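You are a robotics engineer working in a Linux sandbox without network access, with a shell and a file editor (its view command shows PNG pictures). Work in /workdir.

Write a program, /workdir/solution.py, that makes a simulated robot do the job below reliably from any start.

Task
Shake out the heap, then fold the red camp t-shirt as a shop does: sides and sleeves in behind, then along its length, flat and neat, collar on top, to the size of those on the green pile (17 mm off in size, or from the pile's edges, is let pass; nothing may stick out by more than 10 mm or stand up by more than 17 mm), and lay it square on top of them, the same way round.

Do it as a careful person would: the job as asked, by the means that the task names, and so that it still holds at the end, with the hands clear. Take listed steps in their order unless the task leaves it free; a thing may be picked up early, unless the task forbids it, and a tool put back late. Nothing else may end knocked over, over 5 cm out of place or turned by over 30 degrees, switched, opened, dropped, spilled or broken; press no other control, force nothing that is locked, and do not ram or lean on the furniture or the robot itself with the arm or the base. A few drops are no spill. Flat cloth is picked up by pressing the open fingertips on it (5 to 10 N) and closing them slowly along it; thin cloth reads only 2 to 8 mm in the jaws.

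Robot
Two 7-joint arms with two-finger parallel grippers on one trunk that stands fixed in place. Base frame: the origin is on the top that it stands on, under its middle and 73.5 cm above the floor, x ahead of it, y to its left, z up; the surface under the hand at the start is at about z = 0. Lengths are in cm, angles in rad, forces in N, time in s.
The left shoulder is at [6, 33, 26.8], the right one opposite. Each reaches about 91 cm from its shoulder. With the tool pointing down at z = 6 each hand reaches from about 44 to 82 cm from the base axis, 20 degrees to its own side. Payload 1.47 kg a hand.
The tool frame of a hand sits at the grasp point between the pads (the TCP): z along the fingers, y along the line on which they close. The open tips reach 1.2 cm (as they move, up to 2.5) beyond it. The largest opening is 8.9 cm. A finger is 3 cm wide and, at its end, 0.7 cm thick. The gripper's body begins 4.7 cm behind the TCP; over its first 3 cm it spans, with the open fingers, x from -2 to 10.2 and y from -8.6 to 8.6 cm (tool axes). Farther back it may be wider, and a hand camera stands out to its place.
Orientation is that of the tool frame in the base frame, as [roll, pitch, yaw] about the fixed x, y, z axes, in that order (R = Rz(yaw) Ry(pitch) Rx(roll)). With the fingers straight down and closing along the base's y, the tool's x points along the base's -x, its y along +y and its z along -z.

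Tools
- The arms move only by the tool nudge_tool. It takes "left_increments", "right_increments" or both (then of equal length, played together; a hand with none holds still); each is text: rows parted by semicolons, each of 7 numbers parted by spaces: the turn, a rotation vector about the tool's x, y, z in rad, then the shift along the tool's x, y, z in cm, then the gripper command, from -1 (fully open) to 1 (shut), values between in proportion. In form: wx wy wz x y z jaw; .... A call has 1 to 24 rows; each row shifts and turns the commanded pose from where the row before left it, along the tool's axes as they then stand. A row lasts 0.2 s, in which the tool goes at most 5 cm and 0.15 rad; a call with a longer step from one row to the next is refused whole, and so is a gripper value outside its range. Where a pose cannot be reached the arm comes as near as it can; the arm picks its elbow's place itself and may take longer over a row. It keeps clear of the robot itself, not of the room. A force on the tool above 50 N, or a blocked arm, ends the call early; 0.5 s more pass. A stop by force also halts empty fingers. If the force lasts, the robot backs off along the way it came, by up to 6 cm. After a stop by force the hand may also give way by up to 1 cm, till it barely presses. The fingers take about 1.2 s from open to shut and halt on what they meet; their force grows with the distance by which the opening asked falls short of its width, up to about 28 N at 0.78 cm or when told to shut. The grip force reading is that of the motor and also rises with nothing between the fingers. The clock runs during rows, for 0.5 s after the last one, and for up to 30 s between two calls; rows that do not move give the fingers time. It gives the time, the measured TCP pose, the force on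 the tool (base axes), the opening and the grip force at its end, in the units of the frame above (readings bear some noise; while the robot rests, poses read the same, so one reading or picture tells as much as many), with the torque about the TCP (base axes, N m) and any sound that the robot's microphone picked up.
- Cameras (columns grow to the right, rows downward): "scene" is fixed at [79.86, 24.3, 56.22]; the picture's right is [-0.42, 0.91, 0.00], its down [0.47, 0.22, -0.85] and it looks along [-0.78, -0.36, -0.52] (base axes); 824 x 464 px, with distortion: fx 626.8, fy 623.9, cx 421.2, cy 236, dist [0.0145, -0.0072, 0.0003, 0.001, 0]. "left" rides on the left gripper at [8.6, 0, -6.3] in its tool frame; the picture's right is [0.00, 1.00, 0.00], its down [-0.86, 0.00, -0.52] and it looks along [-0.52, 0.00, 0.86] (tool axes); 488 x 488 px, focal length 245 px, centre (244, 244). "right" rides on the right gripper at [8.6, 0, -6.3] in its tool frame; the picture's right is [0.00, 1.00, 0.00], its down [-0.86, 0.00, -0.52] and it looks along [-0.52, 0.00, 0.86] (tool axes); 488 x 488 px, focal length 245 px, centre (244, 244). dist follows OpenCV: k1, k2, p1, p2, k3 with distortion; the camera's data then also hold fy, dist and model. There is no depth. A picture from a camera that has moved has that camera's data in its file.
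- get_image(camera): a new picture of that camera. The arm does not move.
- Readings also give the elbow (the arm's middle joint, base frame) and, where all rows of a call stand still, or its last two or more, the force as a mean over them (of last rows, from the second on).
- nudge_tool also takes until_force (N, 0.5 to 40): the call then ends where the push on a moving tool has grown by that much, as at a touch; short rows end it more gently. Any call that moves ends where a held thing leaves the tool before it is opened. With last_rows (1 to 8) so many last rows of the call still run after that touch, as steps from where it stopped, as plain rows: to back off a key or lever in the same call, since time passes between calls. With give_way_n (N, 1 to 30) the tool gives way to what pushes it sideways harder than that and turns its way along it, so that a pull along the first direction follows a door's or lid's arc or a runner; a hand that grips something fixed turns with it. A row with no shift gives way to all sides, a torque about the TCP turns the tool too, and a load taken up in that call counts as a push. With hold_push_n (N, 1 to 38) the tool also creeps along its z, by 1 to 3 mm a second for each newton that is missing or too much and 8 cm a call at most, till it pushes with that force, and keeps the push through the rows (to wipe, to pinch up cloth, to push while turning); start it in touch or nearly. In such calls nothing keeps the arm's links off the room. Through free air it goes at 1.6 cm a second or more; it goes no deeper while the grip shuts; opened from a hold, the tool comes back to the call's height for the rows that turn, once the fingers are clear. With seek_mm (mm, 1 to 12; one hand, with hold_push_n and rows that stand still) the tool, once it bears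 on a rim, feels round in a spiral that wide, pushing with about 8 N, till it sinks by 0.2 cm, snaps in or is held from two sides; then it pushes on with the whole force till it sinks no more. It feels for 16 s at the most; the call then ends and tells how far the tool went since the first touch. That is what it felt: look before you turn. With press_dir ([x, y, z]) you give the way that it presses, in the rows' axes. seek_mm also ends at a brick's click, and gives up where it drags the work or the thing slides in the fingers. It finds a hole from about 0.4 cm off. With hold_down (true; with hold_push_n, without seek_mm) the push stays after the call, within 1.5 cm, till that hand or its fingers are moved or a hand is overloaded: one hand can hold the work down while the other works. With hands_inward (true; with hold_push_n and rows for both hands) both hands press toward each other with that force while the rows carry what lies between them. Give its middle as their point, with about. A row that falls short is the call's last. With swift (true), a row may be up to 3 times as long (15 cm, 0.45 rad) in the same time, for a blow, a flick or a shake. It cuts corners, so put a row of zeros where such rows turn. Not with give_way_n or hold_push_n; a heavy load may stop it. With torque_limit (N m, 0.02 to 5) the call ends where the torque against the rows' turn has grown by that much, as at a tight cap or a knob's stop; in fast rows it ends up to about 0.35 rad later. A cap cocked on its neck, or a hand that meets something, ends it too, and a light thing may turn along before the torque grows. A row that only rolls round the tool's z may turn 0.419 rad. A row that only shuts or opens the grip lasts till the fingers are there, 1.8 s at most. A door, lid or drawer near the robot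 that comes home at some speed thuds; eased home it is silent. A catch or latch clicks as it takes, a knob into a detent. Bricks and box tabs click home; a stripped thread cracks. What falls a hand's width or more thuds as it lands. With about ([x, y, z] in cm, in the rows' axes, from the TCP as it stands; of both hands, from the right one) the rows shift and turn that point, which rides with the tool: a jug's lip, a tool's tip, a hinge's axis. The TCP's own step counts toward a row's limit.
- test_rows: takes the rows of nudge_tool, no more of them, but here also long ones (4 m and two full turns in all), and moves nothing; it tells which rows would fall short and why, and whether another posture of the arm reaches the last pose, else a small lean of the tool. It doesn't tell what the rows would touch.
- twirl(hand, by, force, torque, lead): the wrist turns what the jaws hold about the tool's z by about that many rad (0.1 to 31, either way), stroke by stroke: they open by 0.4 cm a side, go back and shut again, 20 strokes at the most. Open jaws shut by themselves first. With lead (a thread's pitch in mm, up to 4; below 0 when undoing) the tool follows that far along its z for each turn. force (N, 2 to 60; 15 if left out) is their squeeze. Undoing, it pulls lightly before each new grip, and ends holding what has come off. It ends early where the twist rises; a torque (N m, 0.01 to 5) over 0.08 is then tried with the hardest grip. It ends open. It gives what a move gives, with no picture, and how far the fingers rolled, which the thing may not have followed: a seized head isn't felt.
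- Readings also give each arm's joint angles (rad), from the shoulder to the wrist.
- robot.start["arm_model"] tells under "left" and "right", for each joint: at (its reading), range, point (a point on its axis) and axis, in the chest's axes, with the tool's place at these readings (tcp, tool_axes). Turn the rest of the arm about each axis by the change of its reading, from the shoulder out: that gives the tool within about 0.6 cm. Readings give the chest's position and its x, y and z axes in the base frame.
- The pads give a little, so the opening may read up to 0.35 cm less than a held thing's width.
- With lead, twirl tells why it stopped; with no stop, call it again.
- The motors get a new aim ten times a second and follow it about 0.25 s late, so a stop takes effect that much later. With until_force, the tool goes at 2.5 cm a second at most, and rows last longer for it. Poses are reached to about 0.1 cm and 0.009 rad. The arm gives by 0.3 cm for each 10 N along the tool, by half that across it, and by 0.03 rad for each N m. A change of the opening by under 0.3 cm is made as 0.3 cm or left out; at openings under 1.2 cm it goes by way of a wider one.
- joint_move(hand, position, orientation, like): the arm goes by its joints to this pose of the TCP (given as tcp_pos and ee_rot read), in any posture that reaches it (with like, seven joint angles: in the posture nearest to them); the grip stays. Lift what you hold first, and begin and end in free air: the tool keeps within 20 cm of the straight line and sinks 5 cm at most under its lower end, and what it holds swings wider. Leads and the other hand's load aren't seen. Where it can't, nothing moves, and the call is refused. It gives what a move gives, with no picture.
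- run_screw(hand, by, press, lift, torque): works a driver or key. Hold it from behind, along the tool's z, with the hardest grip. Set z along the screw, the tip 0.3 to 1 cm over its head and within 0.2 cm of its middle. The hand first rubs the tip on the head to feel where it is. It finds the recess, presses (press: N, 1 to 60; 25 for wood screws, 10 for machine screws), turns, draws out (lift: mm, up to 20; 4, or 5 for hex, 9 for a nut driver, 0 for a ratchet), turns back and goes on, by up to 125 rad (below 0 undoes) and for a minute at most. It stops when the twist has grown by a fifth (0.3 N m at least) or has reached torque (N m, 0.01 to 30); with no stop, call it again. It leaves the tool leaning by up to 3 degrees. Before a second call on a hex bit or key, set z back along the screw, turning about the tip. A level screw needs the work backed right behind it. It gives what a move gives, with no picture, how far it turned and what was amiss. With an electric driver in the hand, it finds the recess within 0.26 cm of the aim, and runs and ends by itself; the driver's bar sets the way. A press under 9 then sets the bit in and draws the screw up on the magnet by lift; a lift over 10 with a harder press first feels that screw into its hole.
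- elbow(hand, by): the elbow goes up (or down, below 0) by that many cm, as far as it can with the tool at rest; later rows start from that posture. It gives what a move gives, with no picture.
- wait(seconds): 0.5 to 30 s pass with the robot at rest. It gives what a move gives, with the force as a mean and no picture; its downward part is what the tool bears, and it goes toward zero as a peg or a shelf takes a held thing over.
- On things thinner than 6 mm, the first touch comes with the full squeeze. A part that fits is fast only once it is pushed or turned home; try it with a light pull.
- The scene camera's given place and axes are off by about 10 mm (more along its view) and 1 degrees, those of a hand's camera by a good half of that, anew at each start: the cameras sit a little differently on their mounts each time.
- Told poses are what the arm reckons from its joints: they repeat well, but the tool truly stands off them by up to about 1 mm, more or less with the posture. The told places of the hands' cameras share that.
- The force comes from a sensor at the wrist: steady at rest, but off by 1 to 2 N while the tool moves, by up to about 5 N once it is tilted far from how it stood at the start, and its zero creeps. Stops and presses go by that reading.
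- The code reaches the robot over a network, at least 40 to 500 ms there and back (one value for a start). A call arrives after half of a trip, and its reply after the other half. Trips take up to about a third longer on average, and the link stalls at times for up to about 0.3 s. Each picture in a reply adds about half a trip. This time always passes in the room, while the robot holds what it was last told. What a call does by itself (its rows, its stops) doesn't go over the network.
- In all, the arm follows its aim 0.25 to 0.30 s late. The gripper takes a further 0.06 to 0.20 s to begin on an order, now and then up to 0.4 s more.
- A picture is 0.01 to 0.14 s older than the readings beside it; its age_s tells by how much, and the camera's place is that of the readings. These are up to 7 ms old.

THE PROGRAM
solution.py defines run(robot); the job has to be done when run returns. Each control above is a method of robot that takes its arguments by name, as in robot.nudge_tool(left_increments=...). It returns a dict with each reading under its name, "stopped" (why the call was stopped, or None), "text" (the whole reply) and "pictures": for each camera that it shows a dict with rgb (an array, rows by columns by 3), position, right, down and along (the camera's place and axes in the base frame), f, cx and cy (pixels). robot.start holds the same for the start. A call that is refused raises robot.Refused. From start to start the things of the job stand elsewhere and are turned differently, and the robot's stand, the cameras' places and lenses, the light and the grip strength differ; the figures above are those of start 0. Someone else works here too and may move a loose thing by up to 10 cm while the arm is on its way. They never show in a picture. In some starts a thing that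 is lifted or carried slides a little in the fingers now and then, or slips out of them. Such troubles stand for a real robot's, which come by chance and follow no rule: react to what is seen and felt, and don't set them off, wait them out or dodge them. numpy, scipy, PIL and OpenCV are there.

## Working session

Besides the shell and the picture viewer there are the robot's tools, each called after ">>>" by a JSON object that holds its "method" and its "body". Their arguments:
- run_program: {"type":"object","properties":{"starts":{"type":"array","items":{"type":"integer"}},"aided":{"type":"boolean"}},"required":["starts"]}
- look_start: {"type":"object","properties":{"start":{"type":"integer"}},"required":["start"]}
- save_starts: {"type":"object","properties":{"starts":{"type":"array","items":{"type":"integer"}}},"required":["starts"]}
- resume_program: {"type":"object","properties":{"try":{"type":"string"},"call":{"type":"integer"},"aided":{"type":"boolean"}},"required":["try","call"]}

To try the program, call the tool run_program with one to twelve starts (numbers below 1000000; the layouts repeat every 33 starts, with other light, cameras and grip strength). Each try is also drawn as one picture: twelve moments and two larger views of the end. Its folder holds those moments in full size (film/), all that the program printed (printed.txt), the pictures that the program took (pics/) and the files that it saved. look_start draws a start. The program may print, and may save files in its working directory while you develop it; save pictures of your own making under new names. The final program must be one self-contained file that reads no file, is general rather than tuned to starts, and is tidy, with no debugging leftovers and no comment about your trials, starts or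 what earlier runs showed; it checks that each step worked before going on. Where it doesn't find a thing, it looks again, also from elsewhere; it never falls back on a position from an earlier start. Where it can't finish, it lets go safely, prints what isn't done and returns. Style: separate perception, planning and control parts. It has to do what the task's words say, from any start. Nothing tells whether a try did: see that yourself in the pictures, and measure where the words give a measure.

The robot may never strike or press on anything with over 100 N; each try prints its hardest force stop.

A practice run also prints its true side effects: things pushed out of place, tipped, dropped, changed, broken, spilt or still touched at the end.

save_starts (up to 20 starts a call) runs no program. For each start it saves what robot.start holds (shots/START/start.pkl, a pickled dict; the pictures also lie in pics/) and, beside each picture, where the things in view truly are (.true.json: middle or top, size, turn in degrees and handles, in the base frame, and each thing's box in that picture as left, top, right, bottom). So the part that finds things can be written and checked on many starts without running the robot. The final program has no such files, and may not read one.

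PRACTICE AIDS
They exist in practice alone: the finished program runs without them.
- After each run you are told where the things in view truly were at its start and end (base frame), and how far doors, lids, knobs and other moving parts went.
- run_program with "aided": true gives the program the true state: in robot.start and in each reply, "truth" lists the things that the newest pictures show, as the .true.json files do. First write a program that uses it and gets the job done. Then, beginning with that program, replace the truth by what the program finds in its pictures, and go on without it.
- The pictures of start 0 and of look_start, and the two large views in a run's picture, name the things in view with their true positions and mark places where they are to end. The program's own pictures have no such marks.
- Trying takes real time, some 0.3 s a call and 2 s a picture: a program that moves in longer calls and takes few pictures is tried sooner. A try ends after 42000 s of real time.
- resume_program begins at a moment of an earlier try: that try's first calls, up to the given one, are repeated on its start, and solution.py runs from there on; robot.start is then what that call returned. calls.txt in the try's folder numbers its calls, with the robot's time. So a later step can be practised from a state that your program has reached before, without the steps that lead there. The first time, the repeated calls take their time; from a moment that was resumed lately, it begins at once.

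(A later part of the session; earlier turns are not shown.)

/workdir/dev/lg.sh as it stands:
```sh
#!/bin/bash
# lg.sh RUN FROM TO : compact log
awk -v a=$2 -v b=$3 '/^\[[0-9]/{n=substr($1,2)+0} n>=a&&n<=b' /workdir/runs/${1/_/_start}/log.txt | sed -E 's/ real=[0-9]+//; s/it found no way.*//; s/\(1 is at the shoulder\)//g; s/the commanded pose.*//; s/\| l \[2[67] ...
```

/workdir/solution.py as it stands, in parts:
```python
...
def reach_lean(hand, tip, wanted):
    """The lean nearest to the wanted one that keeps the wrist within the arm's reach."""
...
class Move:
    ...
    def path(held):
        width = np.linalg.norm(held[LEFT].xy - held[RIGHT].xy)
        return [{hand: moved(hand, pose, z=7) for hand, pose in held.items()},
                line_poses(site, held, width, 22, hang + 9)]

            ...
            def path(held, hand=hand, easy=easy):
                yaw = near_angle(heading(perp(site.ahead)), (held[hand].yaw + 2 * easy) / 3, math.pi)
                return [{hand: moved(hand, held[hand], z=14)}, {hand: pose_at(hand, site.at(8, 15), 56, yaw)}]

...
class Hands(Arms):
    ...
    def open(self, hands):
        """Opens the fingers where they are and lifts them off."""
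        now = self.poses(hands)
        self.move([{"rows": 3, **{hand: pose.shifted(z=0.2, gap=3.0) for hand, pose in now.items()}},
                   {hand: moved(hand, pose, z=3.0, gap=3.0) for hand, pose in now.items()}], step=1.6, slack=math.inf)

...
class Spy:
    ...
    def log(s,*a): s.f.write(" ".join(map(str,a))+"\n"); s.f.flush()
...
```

```bash
cd /workdir; grep -A14 "laid out: 1.00 sleeves 0.53" runs/045_start210/log.txt | uniq | cut -c1-250; dev/lg.sh 045_186 232 252 | uniq | cut -c1-250; python3 dev/st.py 045_196 045_223 045_185 045_186 045_210
```

```text
## laid out: 1.00 sleeves 0.53, length 1.007
[202] look right seek/look [[[15.5, -43.0, 1.6], [13.7, -11.3, 0.9], [45.3, -3.0, 0.3], [51.3, -44.7, 1.2]], [54.7, -26.1, -1.5], 0.93, 1.8]
[203] travel/swing t=409.4 real=6871 | l [27.1,47.0,30.5] F[0.1,0.4,0.2] g1.95 e51 j0.0,-0.0 | r [47.2,-46.0,18.5] F[0.2,0.2,-0.1] g2.01 e56 j-0.0,-0.3 
[-] REFUSED joint_move travel/swing left [18, -42, 18] it found no way there; nothing moved
[-] REFUSED joint_move travel/swing left [20, -42, 18] it found no way there; nothing moved
[232] look/travel t=463.3 | l [14.7,13.1,18.5] F[0.5,-0.5,0.5] g1.95 e48 j0.2,-0.8 | r [9.1,-13.4,18.5] F[0.1,0.4,-0.2] g2.01 e44 j-0.3,0.4 
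[233] travel/swing t=465.8 | r [9.1,-13.4,18.5] F[0.3,0.3,-0.3] g2.01 e45 j-0.3,0.4 
[234] travel/swing t=468.9 | r [28.8,-3.8,49.9] F[0.3,0.1,-0.4] g2.01 e56 j0.4,1.1 
[235] look right seek/look [[[11.3, -15.4, 1.0], [16.4, 14.8, 1.3], [50.7, 18.1, 0.5], [43.1, -28.9, 1.3]], [54.7, -6.9, -1.5], 0.97, 1.9]
## laid out: 1.00 sleeves 1.00, length 1.034
[236] look right seek/look [[[11.3, -15.4, 1.0], [16.4, 14.8, 1.3], [50.7, 18.1, 0.5], [43.1, -28.9, 1.3]], [54.7, -6.9, -1.5], 0.97, 1.9]
[237] travel/swing t=472.2 | r [41.6,-28.3,18.5] F[0.3,0.6,-0.2] g2.01 e56 j-0.0,0.3 
[238] travel/swing t=475.3 | l [14.1,-15.6,18.5] F[0.7,-0.5,0.5] g1.95 e55 j-0.0,1.2 | r [41.6,-28.3,18.5] F[0.6,0.6,-0.2] g2.01 e56 j-0.0,0.3 
[239] test take/can_reach
[240] take/take t=477.2 | l [14.1,-15.6,3.1] F[0.7,-0.4,0.4] g3.27 e52 j0.0,1.2 | r [41.6,-28.3,3.1] F[0.3,0.4,0.2] g3.73 e56 j0.0,0.3 
[241] take/take t=480.2 | l [14.4,-14.5,2.7] F[-0.1,-2.0,6.4] g0.4 e52 j0.0,1.2 | r [42.0,-26.7,2.7] F[-0.7,-1.8,8.3] g0.26 e56 j0.0,0.3 
[242] fold_parts/carry t=483.8 | l [16.1,-3.7,4.1] F[0.3,-0.4,0.5] g0.23 e56 j0.2,-0.6 | r [45.8,-1.9,4.0] F[0.0,0.2,-0.5] g0.26 e49 j0.2,1.1 
[243] look left release/peek [[[13.2, -3.8, 2.4], [16.4, 14.8, 1.3], [50.7, 18.1, 0.5], [47.2, -2.5, 2.7]], [54.7, -6.9, -1.4], 0.75, 3.3]
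[244] look right release/peek [[[13.3, -3.8, 2.4], [16.4, 14.8, 1.3], [50.7, 18.1, 0.5], [47.1, -2.5, 2.7]], [54.7, -6.9, -1.4], 0.75, 3.3]
[245] test release/can_reach
[246] test release/can_reach
[247] release/release t=486.4 | l [16.6,-0.5,7.0] F[0.4,-0.4,0.4] g2.01 e57 j0.2,-0.4 | r [46.3,1.3,7.0] F[0.0,-0.1,-0.5] g2.05 e49 j0.2,1.1 
[248] look/travel t=487.6 | l [16.6,-0.5,18.2] F[0.4,-0.5,1.0] g2.01 e53 j0.3,0.4 | r [46.2,1.3,18.5] F[0.0,-0.9,-0.8] g2.05 e52 j0.2,1.0 
[249] travel/swing t=490.2 | r [46.2,1.3,18.4] F[0.2,0.3,-0.3] g2.05 e51 j0.2,1.1 
[250] travel/swing t=491.8 | r [28.8,-3.7,49.9] F[0.1,0.5,-0.8] g2.05 e56 j0.4,1.1 
[251] look right seek/look [[[13.4, -3.2, 1.9], [16.4, 14.8, 1.3], [50.7, 18.1, 0.5], [46.7, -0.9, 2.2]], [54.7, -6.9, -1.4], 0.75, 2.4]
## the first side: 0.3 cm off
[252] look right seek/look [[[13.4, -3.2, 1.9], [16.4, 14.8, 1.3], [50.7, 18.1, 0.5], [46.7, -0.9, 2.2]], [54.7, -6.9, -1.4], 0.75, 2.4]
## the first side: 0.4 cm off
```

View /workdir/dev/m.png

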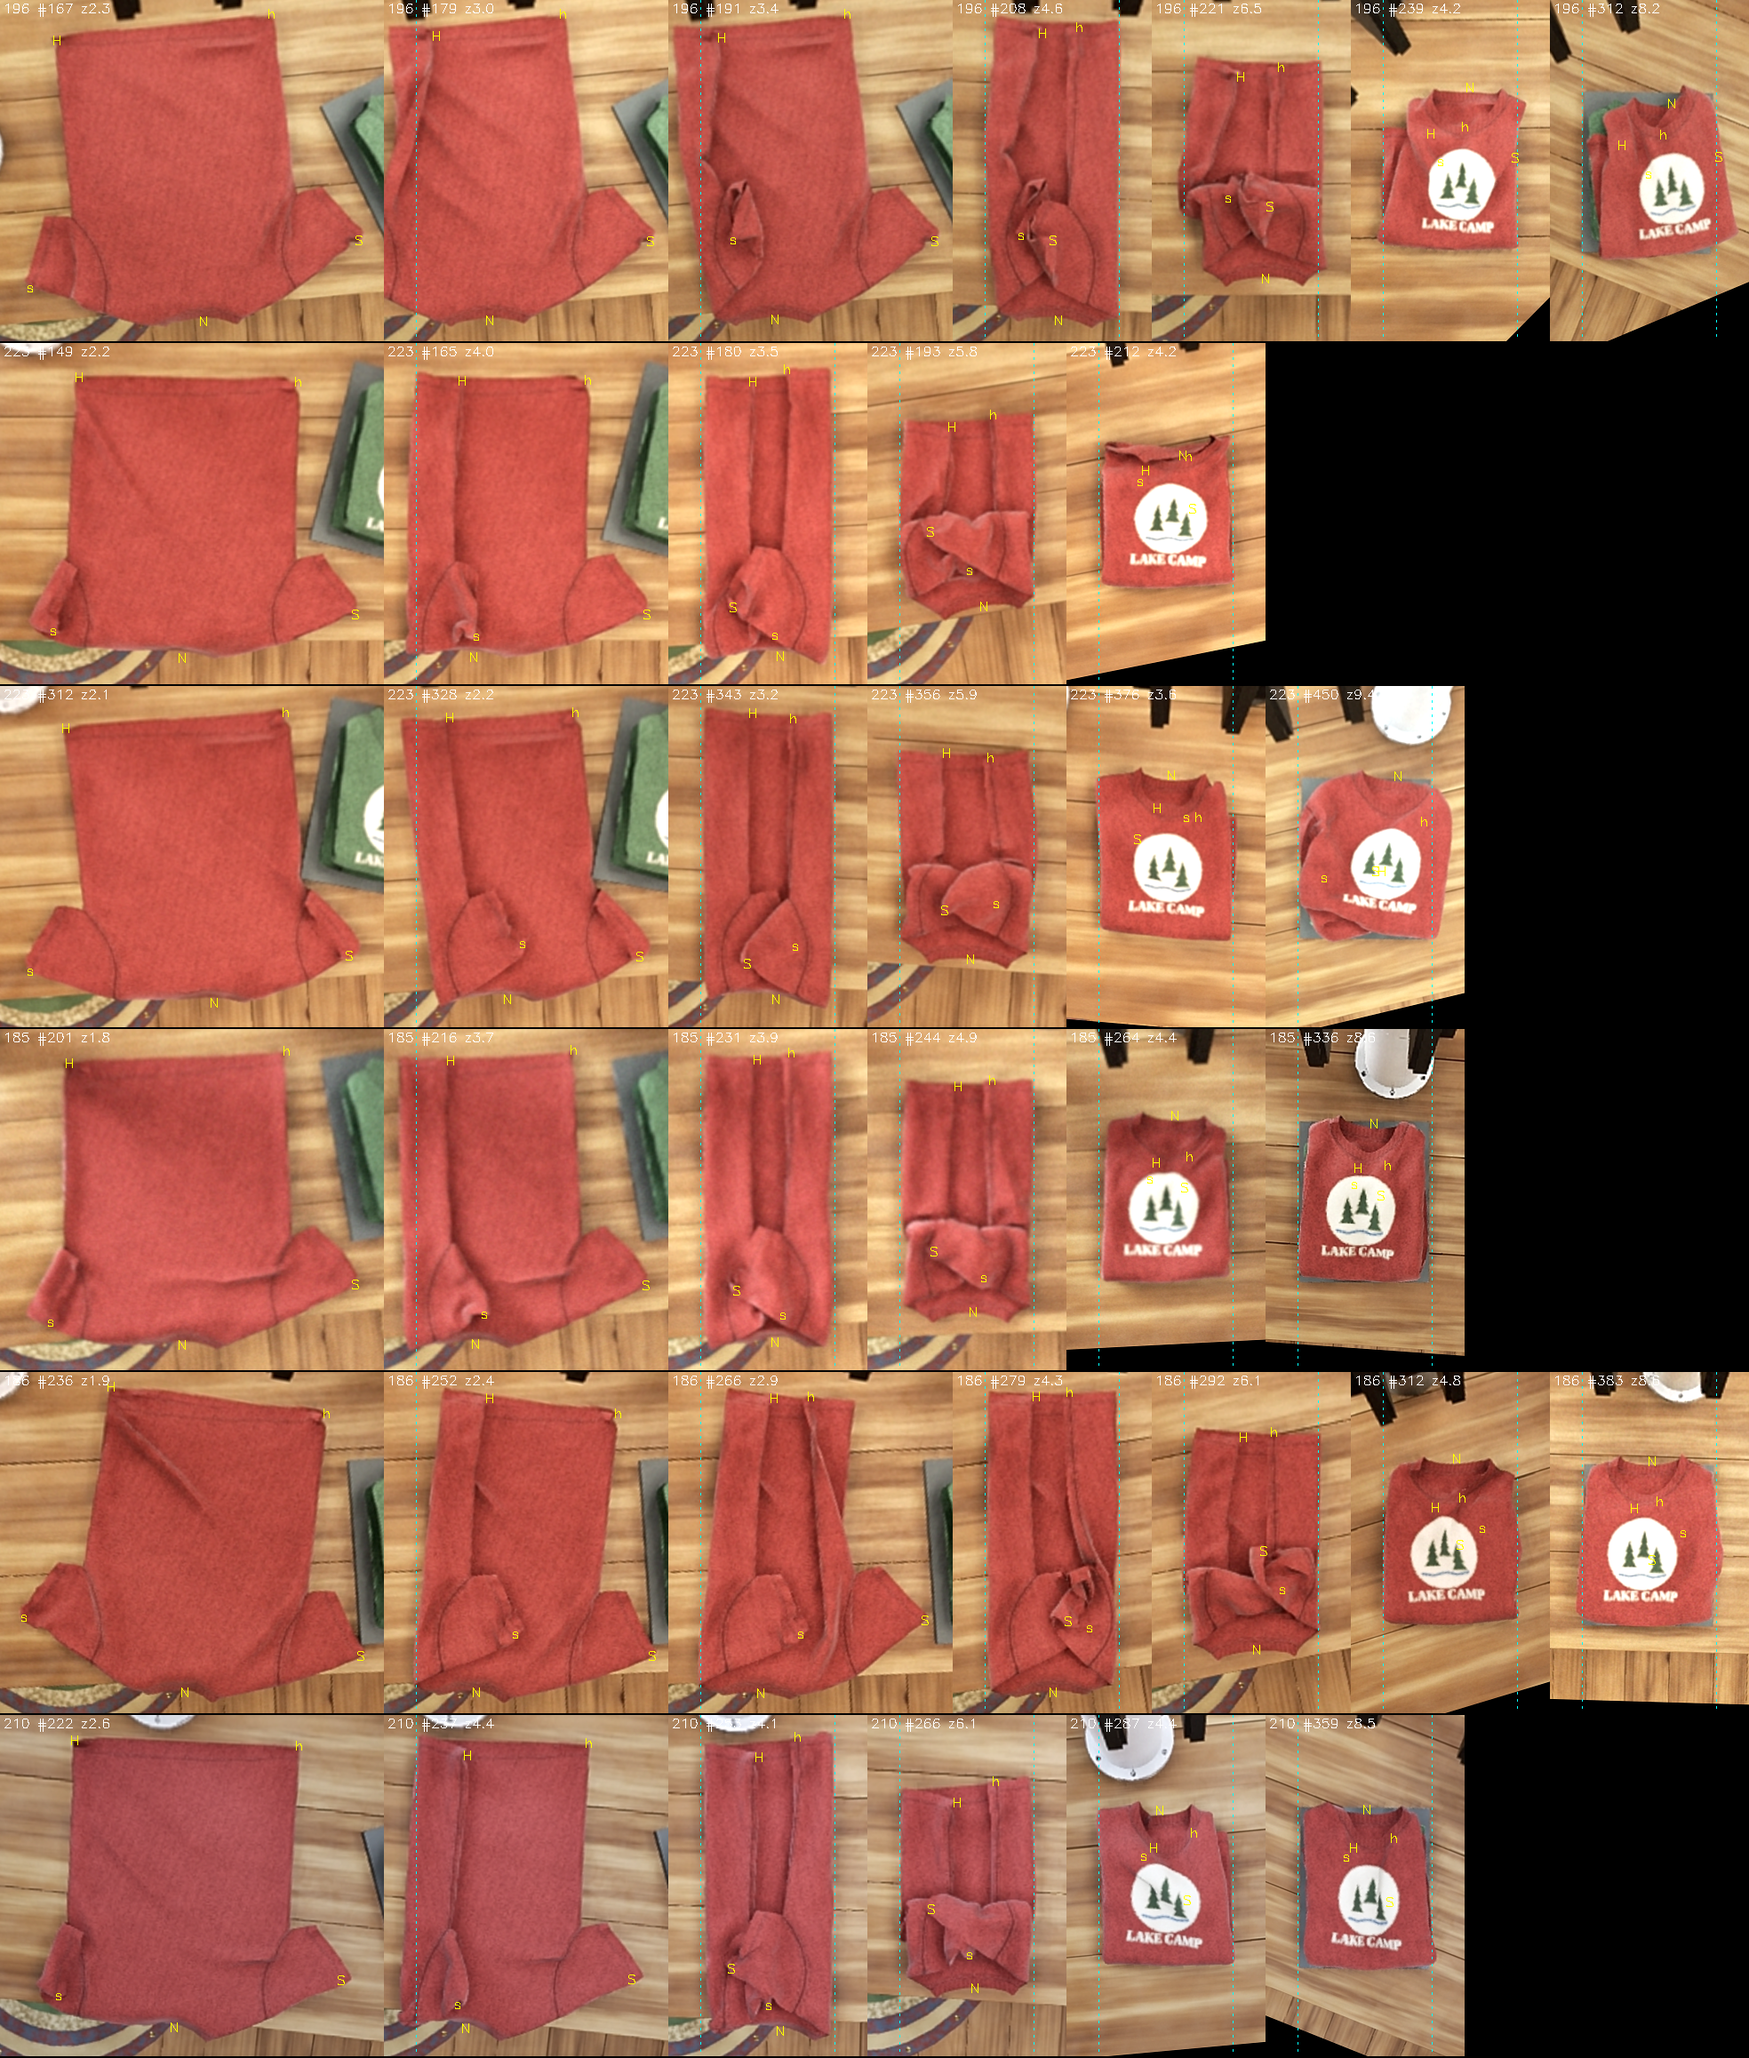

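```bash
cd /workdir; dev/lg.sh 045_210 203 222 | uniq | cut -c1-200; python3 - <<'E'
import re,glob,sys,math,numpy as np
sys.path.insert(0,'/workdir'); 
import solution as S
for f in sorted(glob.glob('runs/0[34]*/log.txt')):
    L=open(f).read().split('\n'); s=int(f.split('start')[1].split('/')[0])
    for i,l in enumerate(L[:-2]):
        if 'take/take' in l and ('fold_parts/carry' in L[i+1] or 'take/open' in L[i+1]):
            m=re.search(r'\| l \[(.*?)\] F\[.*?\] g([\d.]+)',l); p=np.array(eval(m.group(1)))
            m0=re.search(r'\| l \[(.*?)\] F\[(.*?)\] g([\d.]+)',L[i-1])
            if p[2]<5 and np.linalg.norm(p[:2]-[6,33])>68:
                p0=np.array(eval(m0.group(1)))
                print(f[5:-8],s%33,p0,'r',round(np.linalg.norm(p0[:2]-[6,33]),1),'lean',round(math.degrees(np.linalg.norm(S.reach_lean('left',[*p0[:2],.6],np.zeros(2))))),'F',m0.group(2),'g',m.group(2),L[i+1].split()[1])
E
```

```text
[203] travel/swing t=409.4 | r [47.2,-46.0,18.5] F[0.2,0.2,-0.1] g2.01 e56 j-0.0,-0.3 
[-] REFUSED joint_move travel/swing left [18, -42, 18] 
[-] REFUSED joint_move travel/swing left [20, -42, 18] 
[204] travel/swing t=415.0 | l [20.6,-41.7,18.2] F[-0.3,-0.7,-0.2] g1.95 e41 j0.0,1.2 | r [47.2,-46.0,18.5] F[0.1,0.3,-0.2] g2.01 e56 j-0.0,-0.3 
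[205] test take/can_reach
[206] take/take t=417.0 | l [21.0,-42.1,3.5] F[-0.6,0.8,5.0] g3.27 e35 j0.0,1.1 | r [47.3,-46.1,3.1] F[0.2,0.6,0.4] g3.73 e54 j-0.0,-0.3 
[207] take/take t=420.1 | l [20.8,-41.0,2.9] F[0.3,-2.1,6.5] g0.0 e36 j0.1,1.1 | r [47.4,-44.5,2.9] F[-0.4,-1.0,7.0] g0.36 e54 j-0.0,-0.3 
[208] take/open t=424.5 | l [20.8,-40.7,5.2] F[-0.6,-0.1,0.5] g2.97 e38 j0.1,1.1 | r [47.2,-44.4,5.5] F[0.0,0.4,-0.3] g2.97 e55 j-0.0,-0.3 
[209] look/travel t=426.6 | l [20.7,-40.7,18.2] F[0.0,-0.7,0.6] g2.97 e41 j0.0,1.2 | r [47.2,-44.4,18.5] F[0.2,0.8,0.0] g2.97 e57 j-0.0,-0.3 
[210] travel/swing t=430.9 | r [47.2,-44.4,18.5] F[0.2,0.7,0.1] g2.97 e57 j-0.0,-0.3 
[211] travel/swing t=433.4 | r [30.2,-26.1,49.8] F[0.1,0.4,0.2] g2.97 e52 j0.0,0.2 
[212] look right seek/look [[[15.5, -43.6, 1.5], [13.3, -11.8, 0.8], [45.3, -3.1, 0.4], [51.3, -43.4, 1.7]], [54.5, -26.0, -1.9], 0.93, 2.2]
[213] travel/swing t=435.8 | r [47.3,-44.7,18.5] F[0.3,0.8,-0.2] g2.97 e56 j-0.0,-0.3 
[-] REFUSED joint_move travel/swing left [18, -42, 18] 
[-] REFUSED joint_move travel/swing left [20, -42, 18] 
[214] travel/swing t=441.6 | l [20.7,-41.9,18.3] F[-0.7,-0.6,0.3] g2.97 e41 j0.0,1.2 | r [47.3,-44.7,18.5] F[0.3,0.9,-0.3] g2.97 e56 j-0.0,-0.3 
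[215] test take/can_reach
[216] take/take t=443.6 | l [20.7,-41.9,3.4] F[-0.1,1.1,6.0] g3.8 e35 j0.0,1.1 | r [47.1,-44.7,3.1] F[0.0,0.6,0.7] g4.16 e54 j-0.0,-0.3 
[217] take/take t=447.3 | l [20.6,-40.8,2.9] F[0.1,-2.0,8.7] g0.0 e37 j0.1,1.1 | r [47.3,-42.8,2.9] F[-0.9,0.0,7.3] g0.43 e54 j-0.0,-0.3 
[218] take/open t=455.1 | l [20.5,-40.4,5.0] F[0.5,0.0,0.7] g2.97 e38 j0.1,1.1 | r [47.2,-42.8,5.6] F[-0.1,0.8,-0.2] g3.0 e55 j-0.0,-0.3 
[219] look/travel t=456.4 | l [20.5,-40.4,18.2] F[-0.2,-0.8,-0.5] g2.97 e42 j0.0,1.2 | r [47.1,-42.7,18.5] F[0.2,0.1,0.5] g3.0 e56 j-0.0,-0.3 
[220] travel/swing t=459.4 | r [47.1,-42.7,18.5] F[0.0,0.1,0.4] g3.0 e56 j-0.0,-0.3 
[221] travel/swing t=461.2 | r [30.1,-26.1,49.9] F[0.2,0.4,-0.2] g3.04 e52 j0.0,0.2 
[222] look right seek/look [[[15.7, -44.4, 1.5], [12.8, -12.8, 0.8], [45.0, -3.3, 0.7], [51.5, -42.4, 1.5]], [54.2, -25.9, -2.0], 0.92, 2.6]
038_start111 12 [ 22.7 -38.9   3.1] r 73.8 lean 9 F 0.4,0.3,1.2 g 0.42 fold_parts/carry
038_start114 15 [ 30.1 -34.6   3.1] r 71.8 lean 4 F -0.2,-0.4,0.7 g 0.27 fold_parts/carry
041_start144 12 [ 24.1 -38.5   3.1] r 73.8 lean 8 F 0.6,-0.1,0.9 g 0.36 fold_parts/carry
045_start177 12 [ 22.7 -40.3   3.3] r 75.2 lean 12 F 0.1,0.3,4.1 g 0.0 take/open
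045_start177 12 [ 22.7 -40.3   3.4] r 75.2 lean 12 F -0.4,0.6,4.4 g 0.0 take/open
045_start177 12 [ 22.7 -40.4   3.4] r 75.3 lean 12 F -0.3,1.3,5.5 g 0.0 take/open
045_start197 32 [ 24.4 -38.8   3. ] r 74.1 lean 9 F 0.3,1.3,1.5 g 0.2 fold_parts/carry
045_start197 32 [ 23.2 -38.1   3.2] r 73.2 lean 7 F -0.4,1.2,0.8 g 0.0 take/open
045_start197 32 [ 23.  -38.    3.1] r 73.0 lean 7 F -0.3,1.0,0.4 g 0.24 fold_parts/carry
045_start210 12 [ 21.  -42.1   3.5] r 76.6 lean 15 F -0.6,0.8,5.0 g 0.0 take/open
045_start210 12 [ 20.7 -41.9   3.4] r 76.3 lean 14 F -0.1,1.1,6.0 g 0.0 take/open
045_start210 12 [ 20.9 -42.5   3.5] r 77.0 lean 16 F -0.1,1.0,5.7 g 0.23 fold_parts/carry
```

```bash
cd /workdir; python3 - <<'E'
import re,glob,sys,math,numpy as np
for f in sorted(glob.glob('runs/0[34]*/log.txt')):
    L=open(f).read().split('\n'); s=int(f.split('start')[1].split('/')[0])
    if int(f[5:8])<36: continue
    for i,l in enumerate(L[:-2]):
        if 'take/take' in l and 'stack/carry' in L[i+1]:
            gs=[re.findall(r' g([\d.]+)',x) for x in L[i:i+12] if 'stack/carry' in x or x is l]
            F=re.findall(r'F\[(.*?)\]',l); z=re.findall(r'[lr] \[[^\]]*,([\d.]+)\]',l)
            res=[x[3:] for x in L[i:i+130] if x.startswith('##')][:3]
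            print(f[5:-8],s%33,z,F,' '.join('/'.join(g) for g in gs),' '.join(re.sub(r' cm off|the |an ','',r)[:22] for r in res))
E
dev/lg.sh 045_223 376 392 | cut -c1-220; cat dev/probe2.py
```

```text
036_start41 8 ['3.0', '3.0'] ['-0.3,0.6,3.5', '-0.6,-1.6,4.0'] 0.88/0.64 0.88/0.51 0.83/0.51 0.83/0.51 edge: 0.3 size: 0.5 place: 1.9
036_start43 10 ['3.1', '2.9'] ['-0.2,1.5,5.1', '-0.3,-0.7,5.7'] 0.68/0.68 0.65/0.65 0.65/0.65 0.65/0.65 edge: 0.4 size: 1.6 Starting again: size i
036_start55 22 ['3.2', '3.0'] ['-0.4,3.2,5.4', '-0.9,-2.3,5.8'] 0.64/0.64 0.64/0.51 0.64/0.51 0.64/0.51 edge: 0.3 size: 0.4 place: 0.9
036_start63 30 ['2.9', '2.9'] ['0.4,1.2,3.9', '-0.5,-1.7,7.1'] 0.52/0.6 0.48/0.56 0.48/0.56 0.48/0.56 edge: 0.7 size: 1.1 place: 1.6
038_start101 2 ['3.0', '3.0'] ['0.0,1.1,3.9', '0.5,-1.9,5.0'] 0.66/0.62 0.66/0.51 0.62/0.51 0.62/0.47 edge: 0.4 size: 0.6 place: 0.7
038_start103 4 ['2.9', '3.0'] ['0.5,0.0,6.6', '-0.3,-1.2,6.8'] 0.36/0.69 0.36/0.64 0.36/0.64 0.36/0.64 edge: 1.5 size: 2.1 place: 1.6
038_start111 12 ['2.8', '3.0'] ['-0.6,1.1,4.5', '0.1,-1.6,5.4'] 0.68/0.49 0.68/0.46 0.68/0.46 0.68/0.46 edge: 1.1 size: 4.0 place: 2.9
038_start113 14 ['3.1', '3.0'] ['0.5,0.3,5.1', '0.1,-1.4,6.0'] 0.59/0.65 0.56/0.59 0.53/0.53 0.47/0.53 edge: 0.5 size: 0.4 place: 0.6
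038_start114 15 ['2.9', '3.2'] ['0.4,-0.1,3.6', '-0.1,-2.3,6.7'] 0.27/0.71 0.27/0.68 0.27/0.68 0.27/0.68 edge: 0.5 size: 2.3 place: 1.5
038_start116 17 ['2.9', '3.0'] ['0.6,1.7,5.4', '0.3,-1.0,5.7'] 0.68/0.65 0.68/0.55 0.68/0.55 0.68/0.55 edge: 0.7 size: 2.2 place: 1.4
038_start117 18 ['3.0', '3.0'] ['0.7,1.0,5.4', '0.8,-1.7,6.6'] 0.68/0.6 0.65/0.53 0.65/0.47 0.65/0.47 edge: 0.8 size: 2.5 place: 1.6
038_start119 20 ['3.1', '3.0'] ['0.1,2.3,7.1', '-0.9,-1.8,8.0'] 0.68/0.52 0.68/0.49 0.68/0.49 0.68/0.49 edge: 0.4 size: 1.4 place: 1.2
038_start120 21 ['3.0', '3.2'] ['0.1,0.4,4.7', '0.5,-2.1,7.9'] 0.72/0.6 0.68/0.56 0.68/0.56 0.68/0.56 edge: 0.3 size: 0.5 place: 0.9
038_start124 25 ['3.2', '3.2'] ['-0.1,1.2,6.8', '0.2,-2.0,8.3'] 0.84/0.42 0.8/0.34 0.8/0.34 0.8/0.34 edge: 0.6 size: 3.3 place: 1.9
038_start129 30 ['3.0', '3.1'] ['1.5,1.5,5.9', '-1.1,-1.3,5.6'] 0.56/0.65 0.43/0.65 0.43/0.65 0.43/0.65 edge: 0.8 size: 0.6 place: 0.7
038_start130 31 ['3.0', '3.0'] ['2.2,0.1,7.5', '-1.6,-2.3,9.6'] 0.68/0.48 0.68/0.48 0.68/0.48 0.68/0.48 edge: 0.8 size: 1.5 place: 2.5
041_start132 0 ['2.9', '3.0'] ['-0.1,2.1,5.9', '-0.7,-0.5,7.8'] 0.73/0.53 0.69/0.49 0.63/0.43 0.63/0.4 edge: 0.3 size: 1.3 place: 1.6
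041_start132 0 ['3.0', '3.0'] ['0.5,1.8,4.6', '-1.4,-1.3,5.5'] 0.69/0.73 0.63/0.69 0.63/0.63 0.63/0.63 edge: 0.4 size: 0.9 place: 1.0
041_start136 4 ['2.9', '3.1'] ['1.9,1.0,5.1', '-1.9,-0.8,5.7'] 0.46/0.76 0.23/0.68 Starting again: arms d
041_start136 4 ['3.0', '3.0'] ['1.8,1.6,4.8', '-1.3,-0.3,6.1'] 0.61/0.76 0.61/0.68 0.61/0.68 0.61/0.68 edge: 0.5 size: 1.5 place: 0.9
041_start137 5 ['3.0', '3.0'] ['-0.5,1.9,5.3', '0.5,-2.5,5.8'] 0.72/0.68 0.68/0.65 0.68/0.61 0.68/0.61 edge: 0.4 size: 1.0 place: 1.1
041_start137 5 ['3.0', '3.0'] ['0.9,0.8,4.8', '-0.5,-1.4,6.1'] 0.68/0.8 0.65/0.72 0.65/0.72 0.65/0.72 edge: 0.5 size: 0.5 place: 0.8
041_start141 9 ['3.2', '3.0'] ['-0.6,1.1,6.3', '-0.2,-2.0,7.0'] 0.68/0.73 0.65/0.73 0.65/0.73 0.65/0.73 edge: 0.3 size: 0.8 place: 0.5
041_start141 9 ['3.1', '3.0'] ['-1.0,1.4,5.1', '0.6,-1.6,5.7'] 0.76/0.76 0.73/0.73 0.73/0.73 0.73/0.73 edge: 0.2 size: 0.8 place: 0.9
041_start144 12 ['3.0', '3.0'] ['0.3,1.6,4.6', '-0.3,-1.0,7.0'] 0.68/0.44 0.68/0.4 0.64/0.4 0.64/0.36 edge: 0.7 size: 1.8 place: 2.4
041_start148 16 ['3.0', '3.0'] ['-0.5,0.3,6.3', '-0.2,-2.0,5.7'] 0.78/0.59 0.71/0.56 0.68/0.56 0.68/0.56 edge: 0.6 size: 1.3 place: 2.1
041_start148 16 ['3.0', '3.2'] ['-0.6,1.9,5.3', '-0.3,-2.1,6.7'] 0.59/0.78 0.53/0.71 0.53/0.68 0.53/0.68 edge: 0.4 size: 1.0 place: 0.9
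041_start150 18 ['3.2', '3.2'] ['0.3,1.8,6.5', '0.9,-1.9,7.7'] 0.68/0.52 0.65/0.49 0.59/0.49 0.59/0.49 edge: 0.9 size: 1.0 place: 1.2
041_start156 24 ['3.1', '3.2'] ['0.2,1.8,6.3', '-1.2,-1.2,7.1'] 0.72/0.68 0.64/0.64 0.64/0.64 0.64/0.64 edge: 0.2 size: 1.5 place: 0.8
041_start156 24 ['3.0', '3.1'] ['-0.1,-0.4,3.8', '-0.8,-2.1,6.5'] 0.4/0.92 0.36/0.88 0.36/0.85 0.36/0.85 edge: 0.3 size: 0.6 place: 1.3
041_start157 25 ['3.0', '3.0'] ['0.1,0.9,4.4', '1.0,-0.3,4.1'] 0.68/0.44 0.65/0.44 0.65/0.44 0.65/0.44 edge: 1.0 size: 2.7 place: 2.0
041_start157 25 ['2.9', '3.1'] ['-0.1,1.0,2.6', '0.5,-0.9,4.9'] 0.61/0.68 0.61/0.68 0.51/0.65 0.51/0.65 edge: 1.8 size: 3.5 place: 2.5
041_start160 28 ['3.0', '3.0'] ['0.6,1.5,7.5', '-0.1,-2.4,6.5'] 0.68/0.8 0.64/0.72 0.64/0.72 0.64/0.72 edge: 0.3 size: 0.4 place: 0.8
041_start162 30 ['3.0', '3.2'] ['0.2,2.4,4.0', '-0.7,-1.3,7.3'] 0.72/0.72 0.68/0.68 0.68/0.68 0.68/0.68 edge: 0.4 size: 0.7 place: 0.6
041_start163 31 ['3.1', '3.2'] ['0.1,0.9,7.8', '-2.0,-0.3,6.7'] 0.76/0.65 0.68/0.61 0.68/0.61 0.68/0.61 edge: 0.5 size: 1.6 place: 1.6
045_start183 18 ['3.1', '3.3'] ['-0.3,1.7,6.7', '-0.8,-3.1,9.2'] 0.6/0.77 0.55/0.72 0.55/0.72 0.55/0.72 edge: 0.3 size: 0.8 place: 1.1
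045_start185 20 ['2.9', '3.1'] ['-0.2,1.6,6.0', '-0.5,-1.6,6.1'] 0.65/0.65 0.65/0.6 0.65/0.6 0.65/0.6 edge: 0.4 size: 1.0 place: 1.1
045_start186 21 ['3.0', '3.1'] ['0.4,1.6,5.9', '-0.1,-1.8,7.7'] 0.63/0.56 0.43/0.56 0.43/0.56 0.43/0.56 edge: 0.8 size: 0.8 place: 0.8
045_start190 25 ['3.1', '3.2'] ['-0.9,0.8,7.0', '-0.4,-2.1,8.2'] 0.7/0.62 0.7/0.62 0.7/0.62 0.7/0.62 edge: 0.8 size: 0.1 place: 0.6
045_start196 31 ['3.2', '3.1'] ['0.7,2.2,8.1', '-1.4,-1.2,6.6'] 0.74/0.35 0.66/0.31 0.66/0.31 0.66/0.31 edge: 0.5 size: 0.1 place: 2.8
045_start197 32 ['3.5', '3.0'] ['-0.5,3.5,6.6', '0.2,-2.7,5.7'] 0.85/0.61 0.82/0.61 0.82/0.61 0.82/0.61 edge: 0.3 size: 0.1 place: 0.5
045_start197 32 ['3.1', '2.8'] ['-0.9,3.4,5.5', '-1.2,-1.5,5.7'] 0.65/0.41 0.61/0.41 0.61/0.41 0.61/0.41 edge: 0.3 size: 0.4 place: 1.0
045_start210 12 ['3.2', '3.3'] ['-1.6,0.8,6.7', '0.4,-1.9,6.5'] 0.56/0.73 0.53/0.69 0.49/0.69 0.43/0.69 edge: 0.5 size: 1.1 place: 1.1
045_start216 18 ['3.2', '3.2'] ['-0.2,1.8,6.8', '0.3,-2.3,7.5'] 0.81/0.59 0.78/0.47 0.71/0.47 0.71/0.47 edge: 0.3 size: 0.6 place: 0.8
045_start223 25 ['3.1', '3.1'] ['0.3,1.4,5.4', '0.2,-0.9,6.1'] 0.84/0.48 0.84/0.45 0.84/0.45 0.84/0.45 edge: 1.1 Starting again: edge i CAP
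[376] look right seek/look [[[21.7, -12.6, 0.6], [22.4, -6.7, 0.8], [26.2, -15.0, 1.0], [22.6, -8.3, 1.1]], [16.9, -11.0, 0.2], 0.29, 3.6]
## an edge: 0.7 cm off
## the size: 0.6 cm off
[377] travel/swing t=758.5 | r [25.3,-20.4,18.3] F[0.7,1.0,0.4] g2.01 e46 j0.3,-0.3 
[378] travel/swing t=760.8 | l [24.0,-1.1,18.3] F[0.1,-0.1,0.1] g2.04 e55 j0.5,0.6 | r [25.3,-20.4,18.3] F[0.7,1.1,0.5] g2.01 e46 j0.3,-0.3 
[379] test take/can_reach
[380] take/take t=763.2 | l [23.9,-1.2,3.9] F[0.1,-0.2,0.2] g4.77 e56 j0.5,-0.0 | r [25.5,-20.3,3.8] F[0.6,0.8,0.7] g4.77 e55 j0.6,-0.5 
[381] take/take t=766.4 | l [24.2,-3.6,3.1] F[0.3,1.4,5.4] g0.84 e55 j0.5,-0.0 | r [25.4,-18.0,3.1] F[0.2,-0.9,6.1] g0.48 e56 j0.7,-0.5 
[382] stack/carry t=769.3 | l [36.2,-2.7,27.1] F[-0.1,-0.5,-0.3] g0.84 e56 j0.2,0.6 | r [37.1,-17.4,27.2] F[0.6,0.9,0.1] g0.45 e54 j0.4,-0.2 
[383] test first_reachable/can_reach
[384] stack/carry t=772.9 | l [41.3,24.7,23.4] F[0.0,-0.4,-0.1] g0.84 e56 j-0.3,-0.3 | r [37.9,10.6,23.4] F[0.6,0.8,-0.2] g0.45 e56 j1.7,0.8 
[385] stack/raise_elbows t=774.0 | l [41.3,24.7,23.4] F[0.1,-0.4,-0.1] g0.84 e56 j-0.3,-0.3 | r [37.9,10.6,23.5] F[0.7,0.7,0.0] g0.45 e56 j1.7,0.8 
[386] stack/carry t=777.2 | l [26.6,28.4,8.7] F[0.7,-1.0,2.2] g0.84 e53 j-0.4,-0.4 | r [23.3,14.3,8.6] F[0.8,0.6,0.8] g0.45 e53 j2.2,0.7 
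[387] look left release/peek [[[30.9, 21.6, 5.2], [25.2, 25.8, 5.4], [32.5, 19.5, 5.4], [29.9, 13.8, 5.1]], [19.4, 23.2, 5.2], 0.26, 10.6]
[388] look right release/peek [[[30.9, 21.6, 5.2], [25.2, 25.8, 5.4], [32.5, 19.5, 5.4], [29.9, 13.8, 5.1]], [19.4, 23.2, 5.2], 0.26, 10.6]
[389] test release/can_reach
[390] test release/can_reach
[391] release/release t=781.0 | l [27.8,33.2,13.7] F[0.1,-0.3,-0.2] g1.95 e52 j-0.4,-0.5 | r [22.2,9.6,13.7] F[0.7,0.8,0.1] g2.04 e56 j1.2,0.9 
[392] travel/raise_elbows t=782.3 | l [27.8,33.2,13.7] F[0.2,-0.4,-0.3] g1.95 e52 j-0.4,-0.5 | r [22.1,9.4,13.6] F[0.8,1.1,0.3] g2.04 e56 j1.0,1.0 
def run(robot):
    A=Hands(robot); f=open("log.txt","w")
    def P(*a): print(*a,file=f,flush=True)
    A.move([{h:A.pose(h).shifted(gap=0.5) for h in HANDS},{"rows":4}],slack=99); A.asked={h:0.5 for h in HANDS}
    def why(legs):
        track=A.track([{h:l[h] for h in HANDS if h in l} for l in legs],200.,1.6); r=robot.test_rows(**A.increments(track,0,24))
        return [k[0]+v[v.find("("):][:80] for k,v in r.items() if "fall short" in k]
    for yaw in (-90,-118,-180,-270):
        A.travel({RIGHT:pose_at(RIGHT,(25,-10),25,rad(yaw),0.5)})
        for r in (13,11,9,7,5,3):
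            xy=direction(rad(-35))*r
            P(yaw,r,why([{RIGHT:pose_at(RIGHT,xy+[8,0],3,rad(yaw),0.5)},{RIGHT:pose_at(RIGHT,xy,0.8,rad(yaw),0.5)}]))
    A.travel({RIGHT:pose_at(RIGHT,(14,-10),6,rad(-118),0.5)}); A.picture("scene")
```

```bash
cd /workdir; python3 dev/sv.py 4 045_223:356:392 045_223:193:212 045_196:221:255
```

```text
(no output)
```

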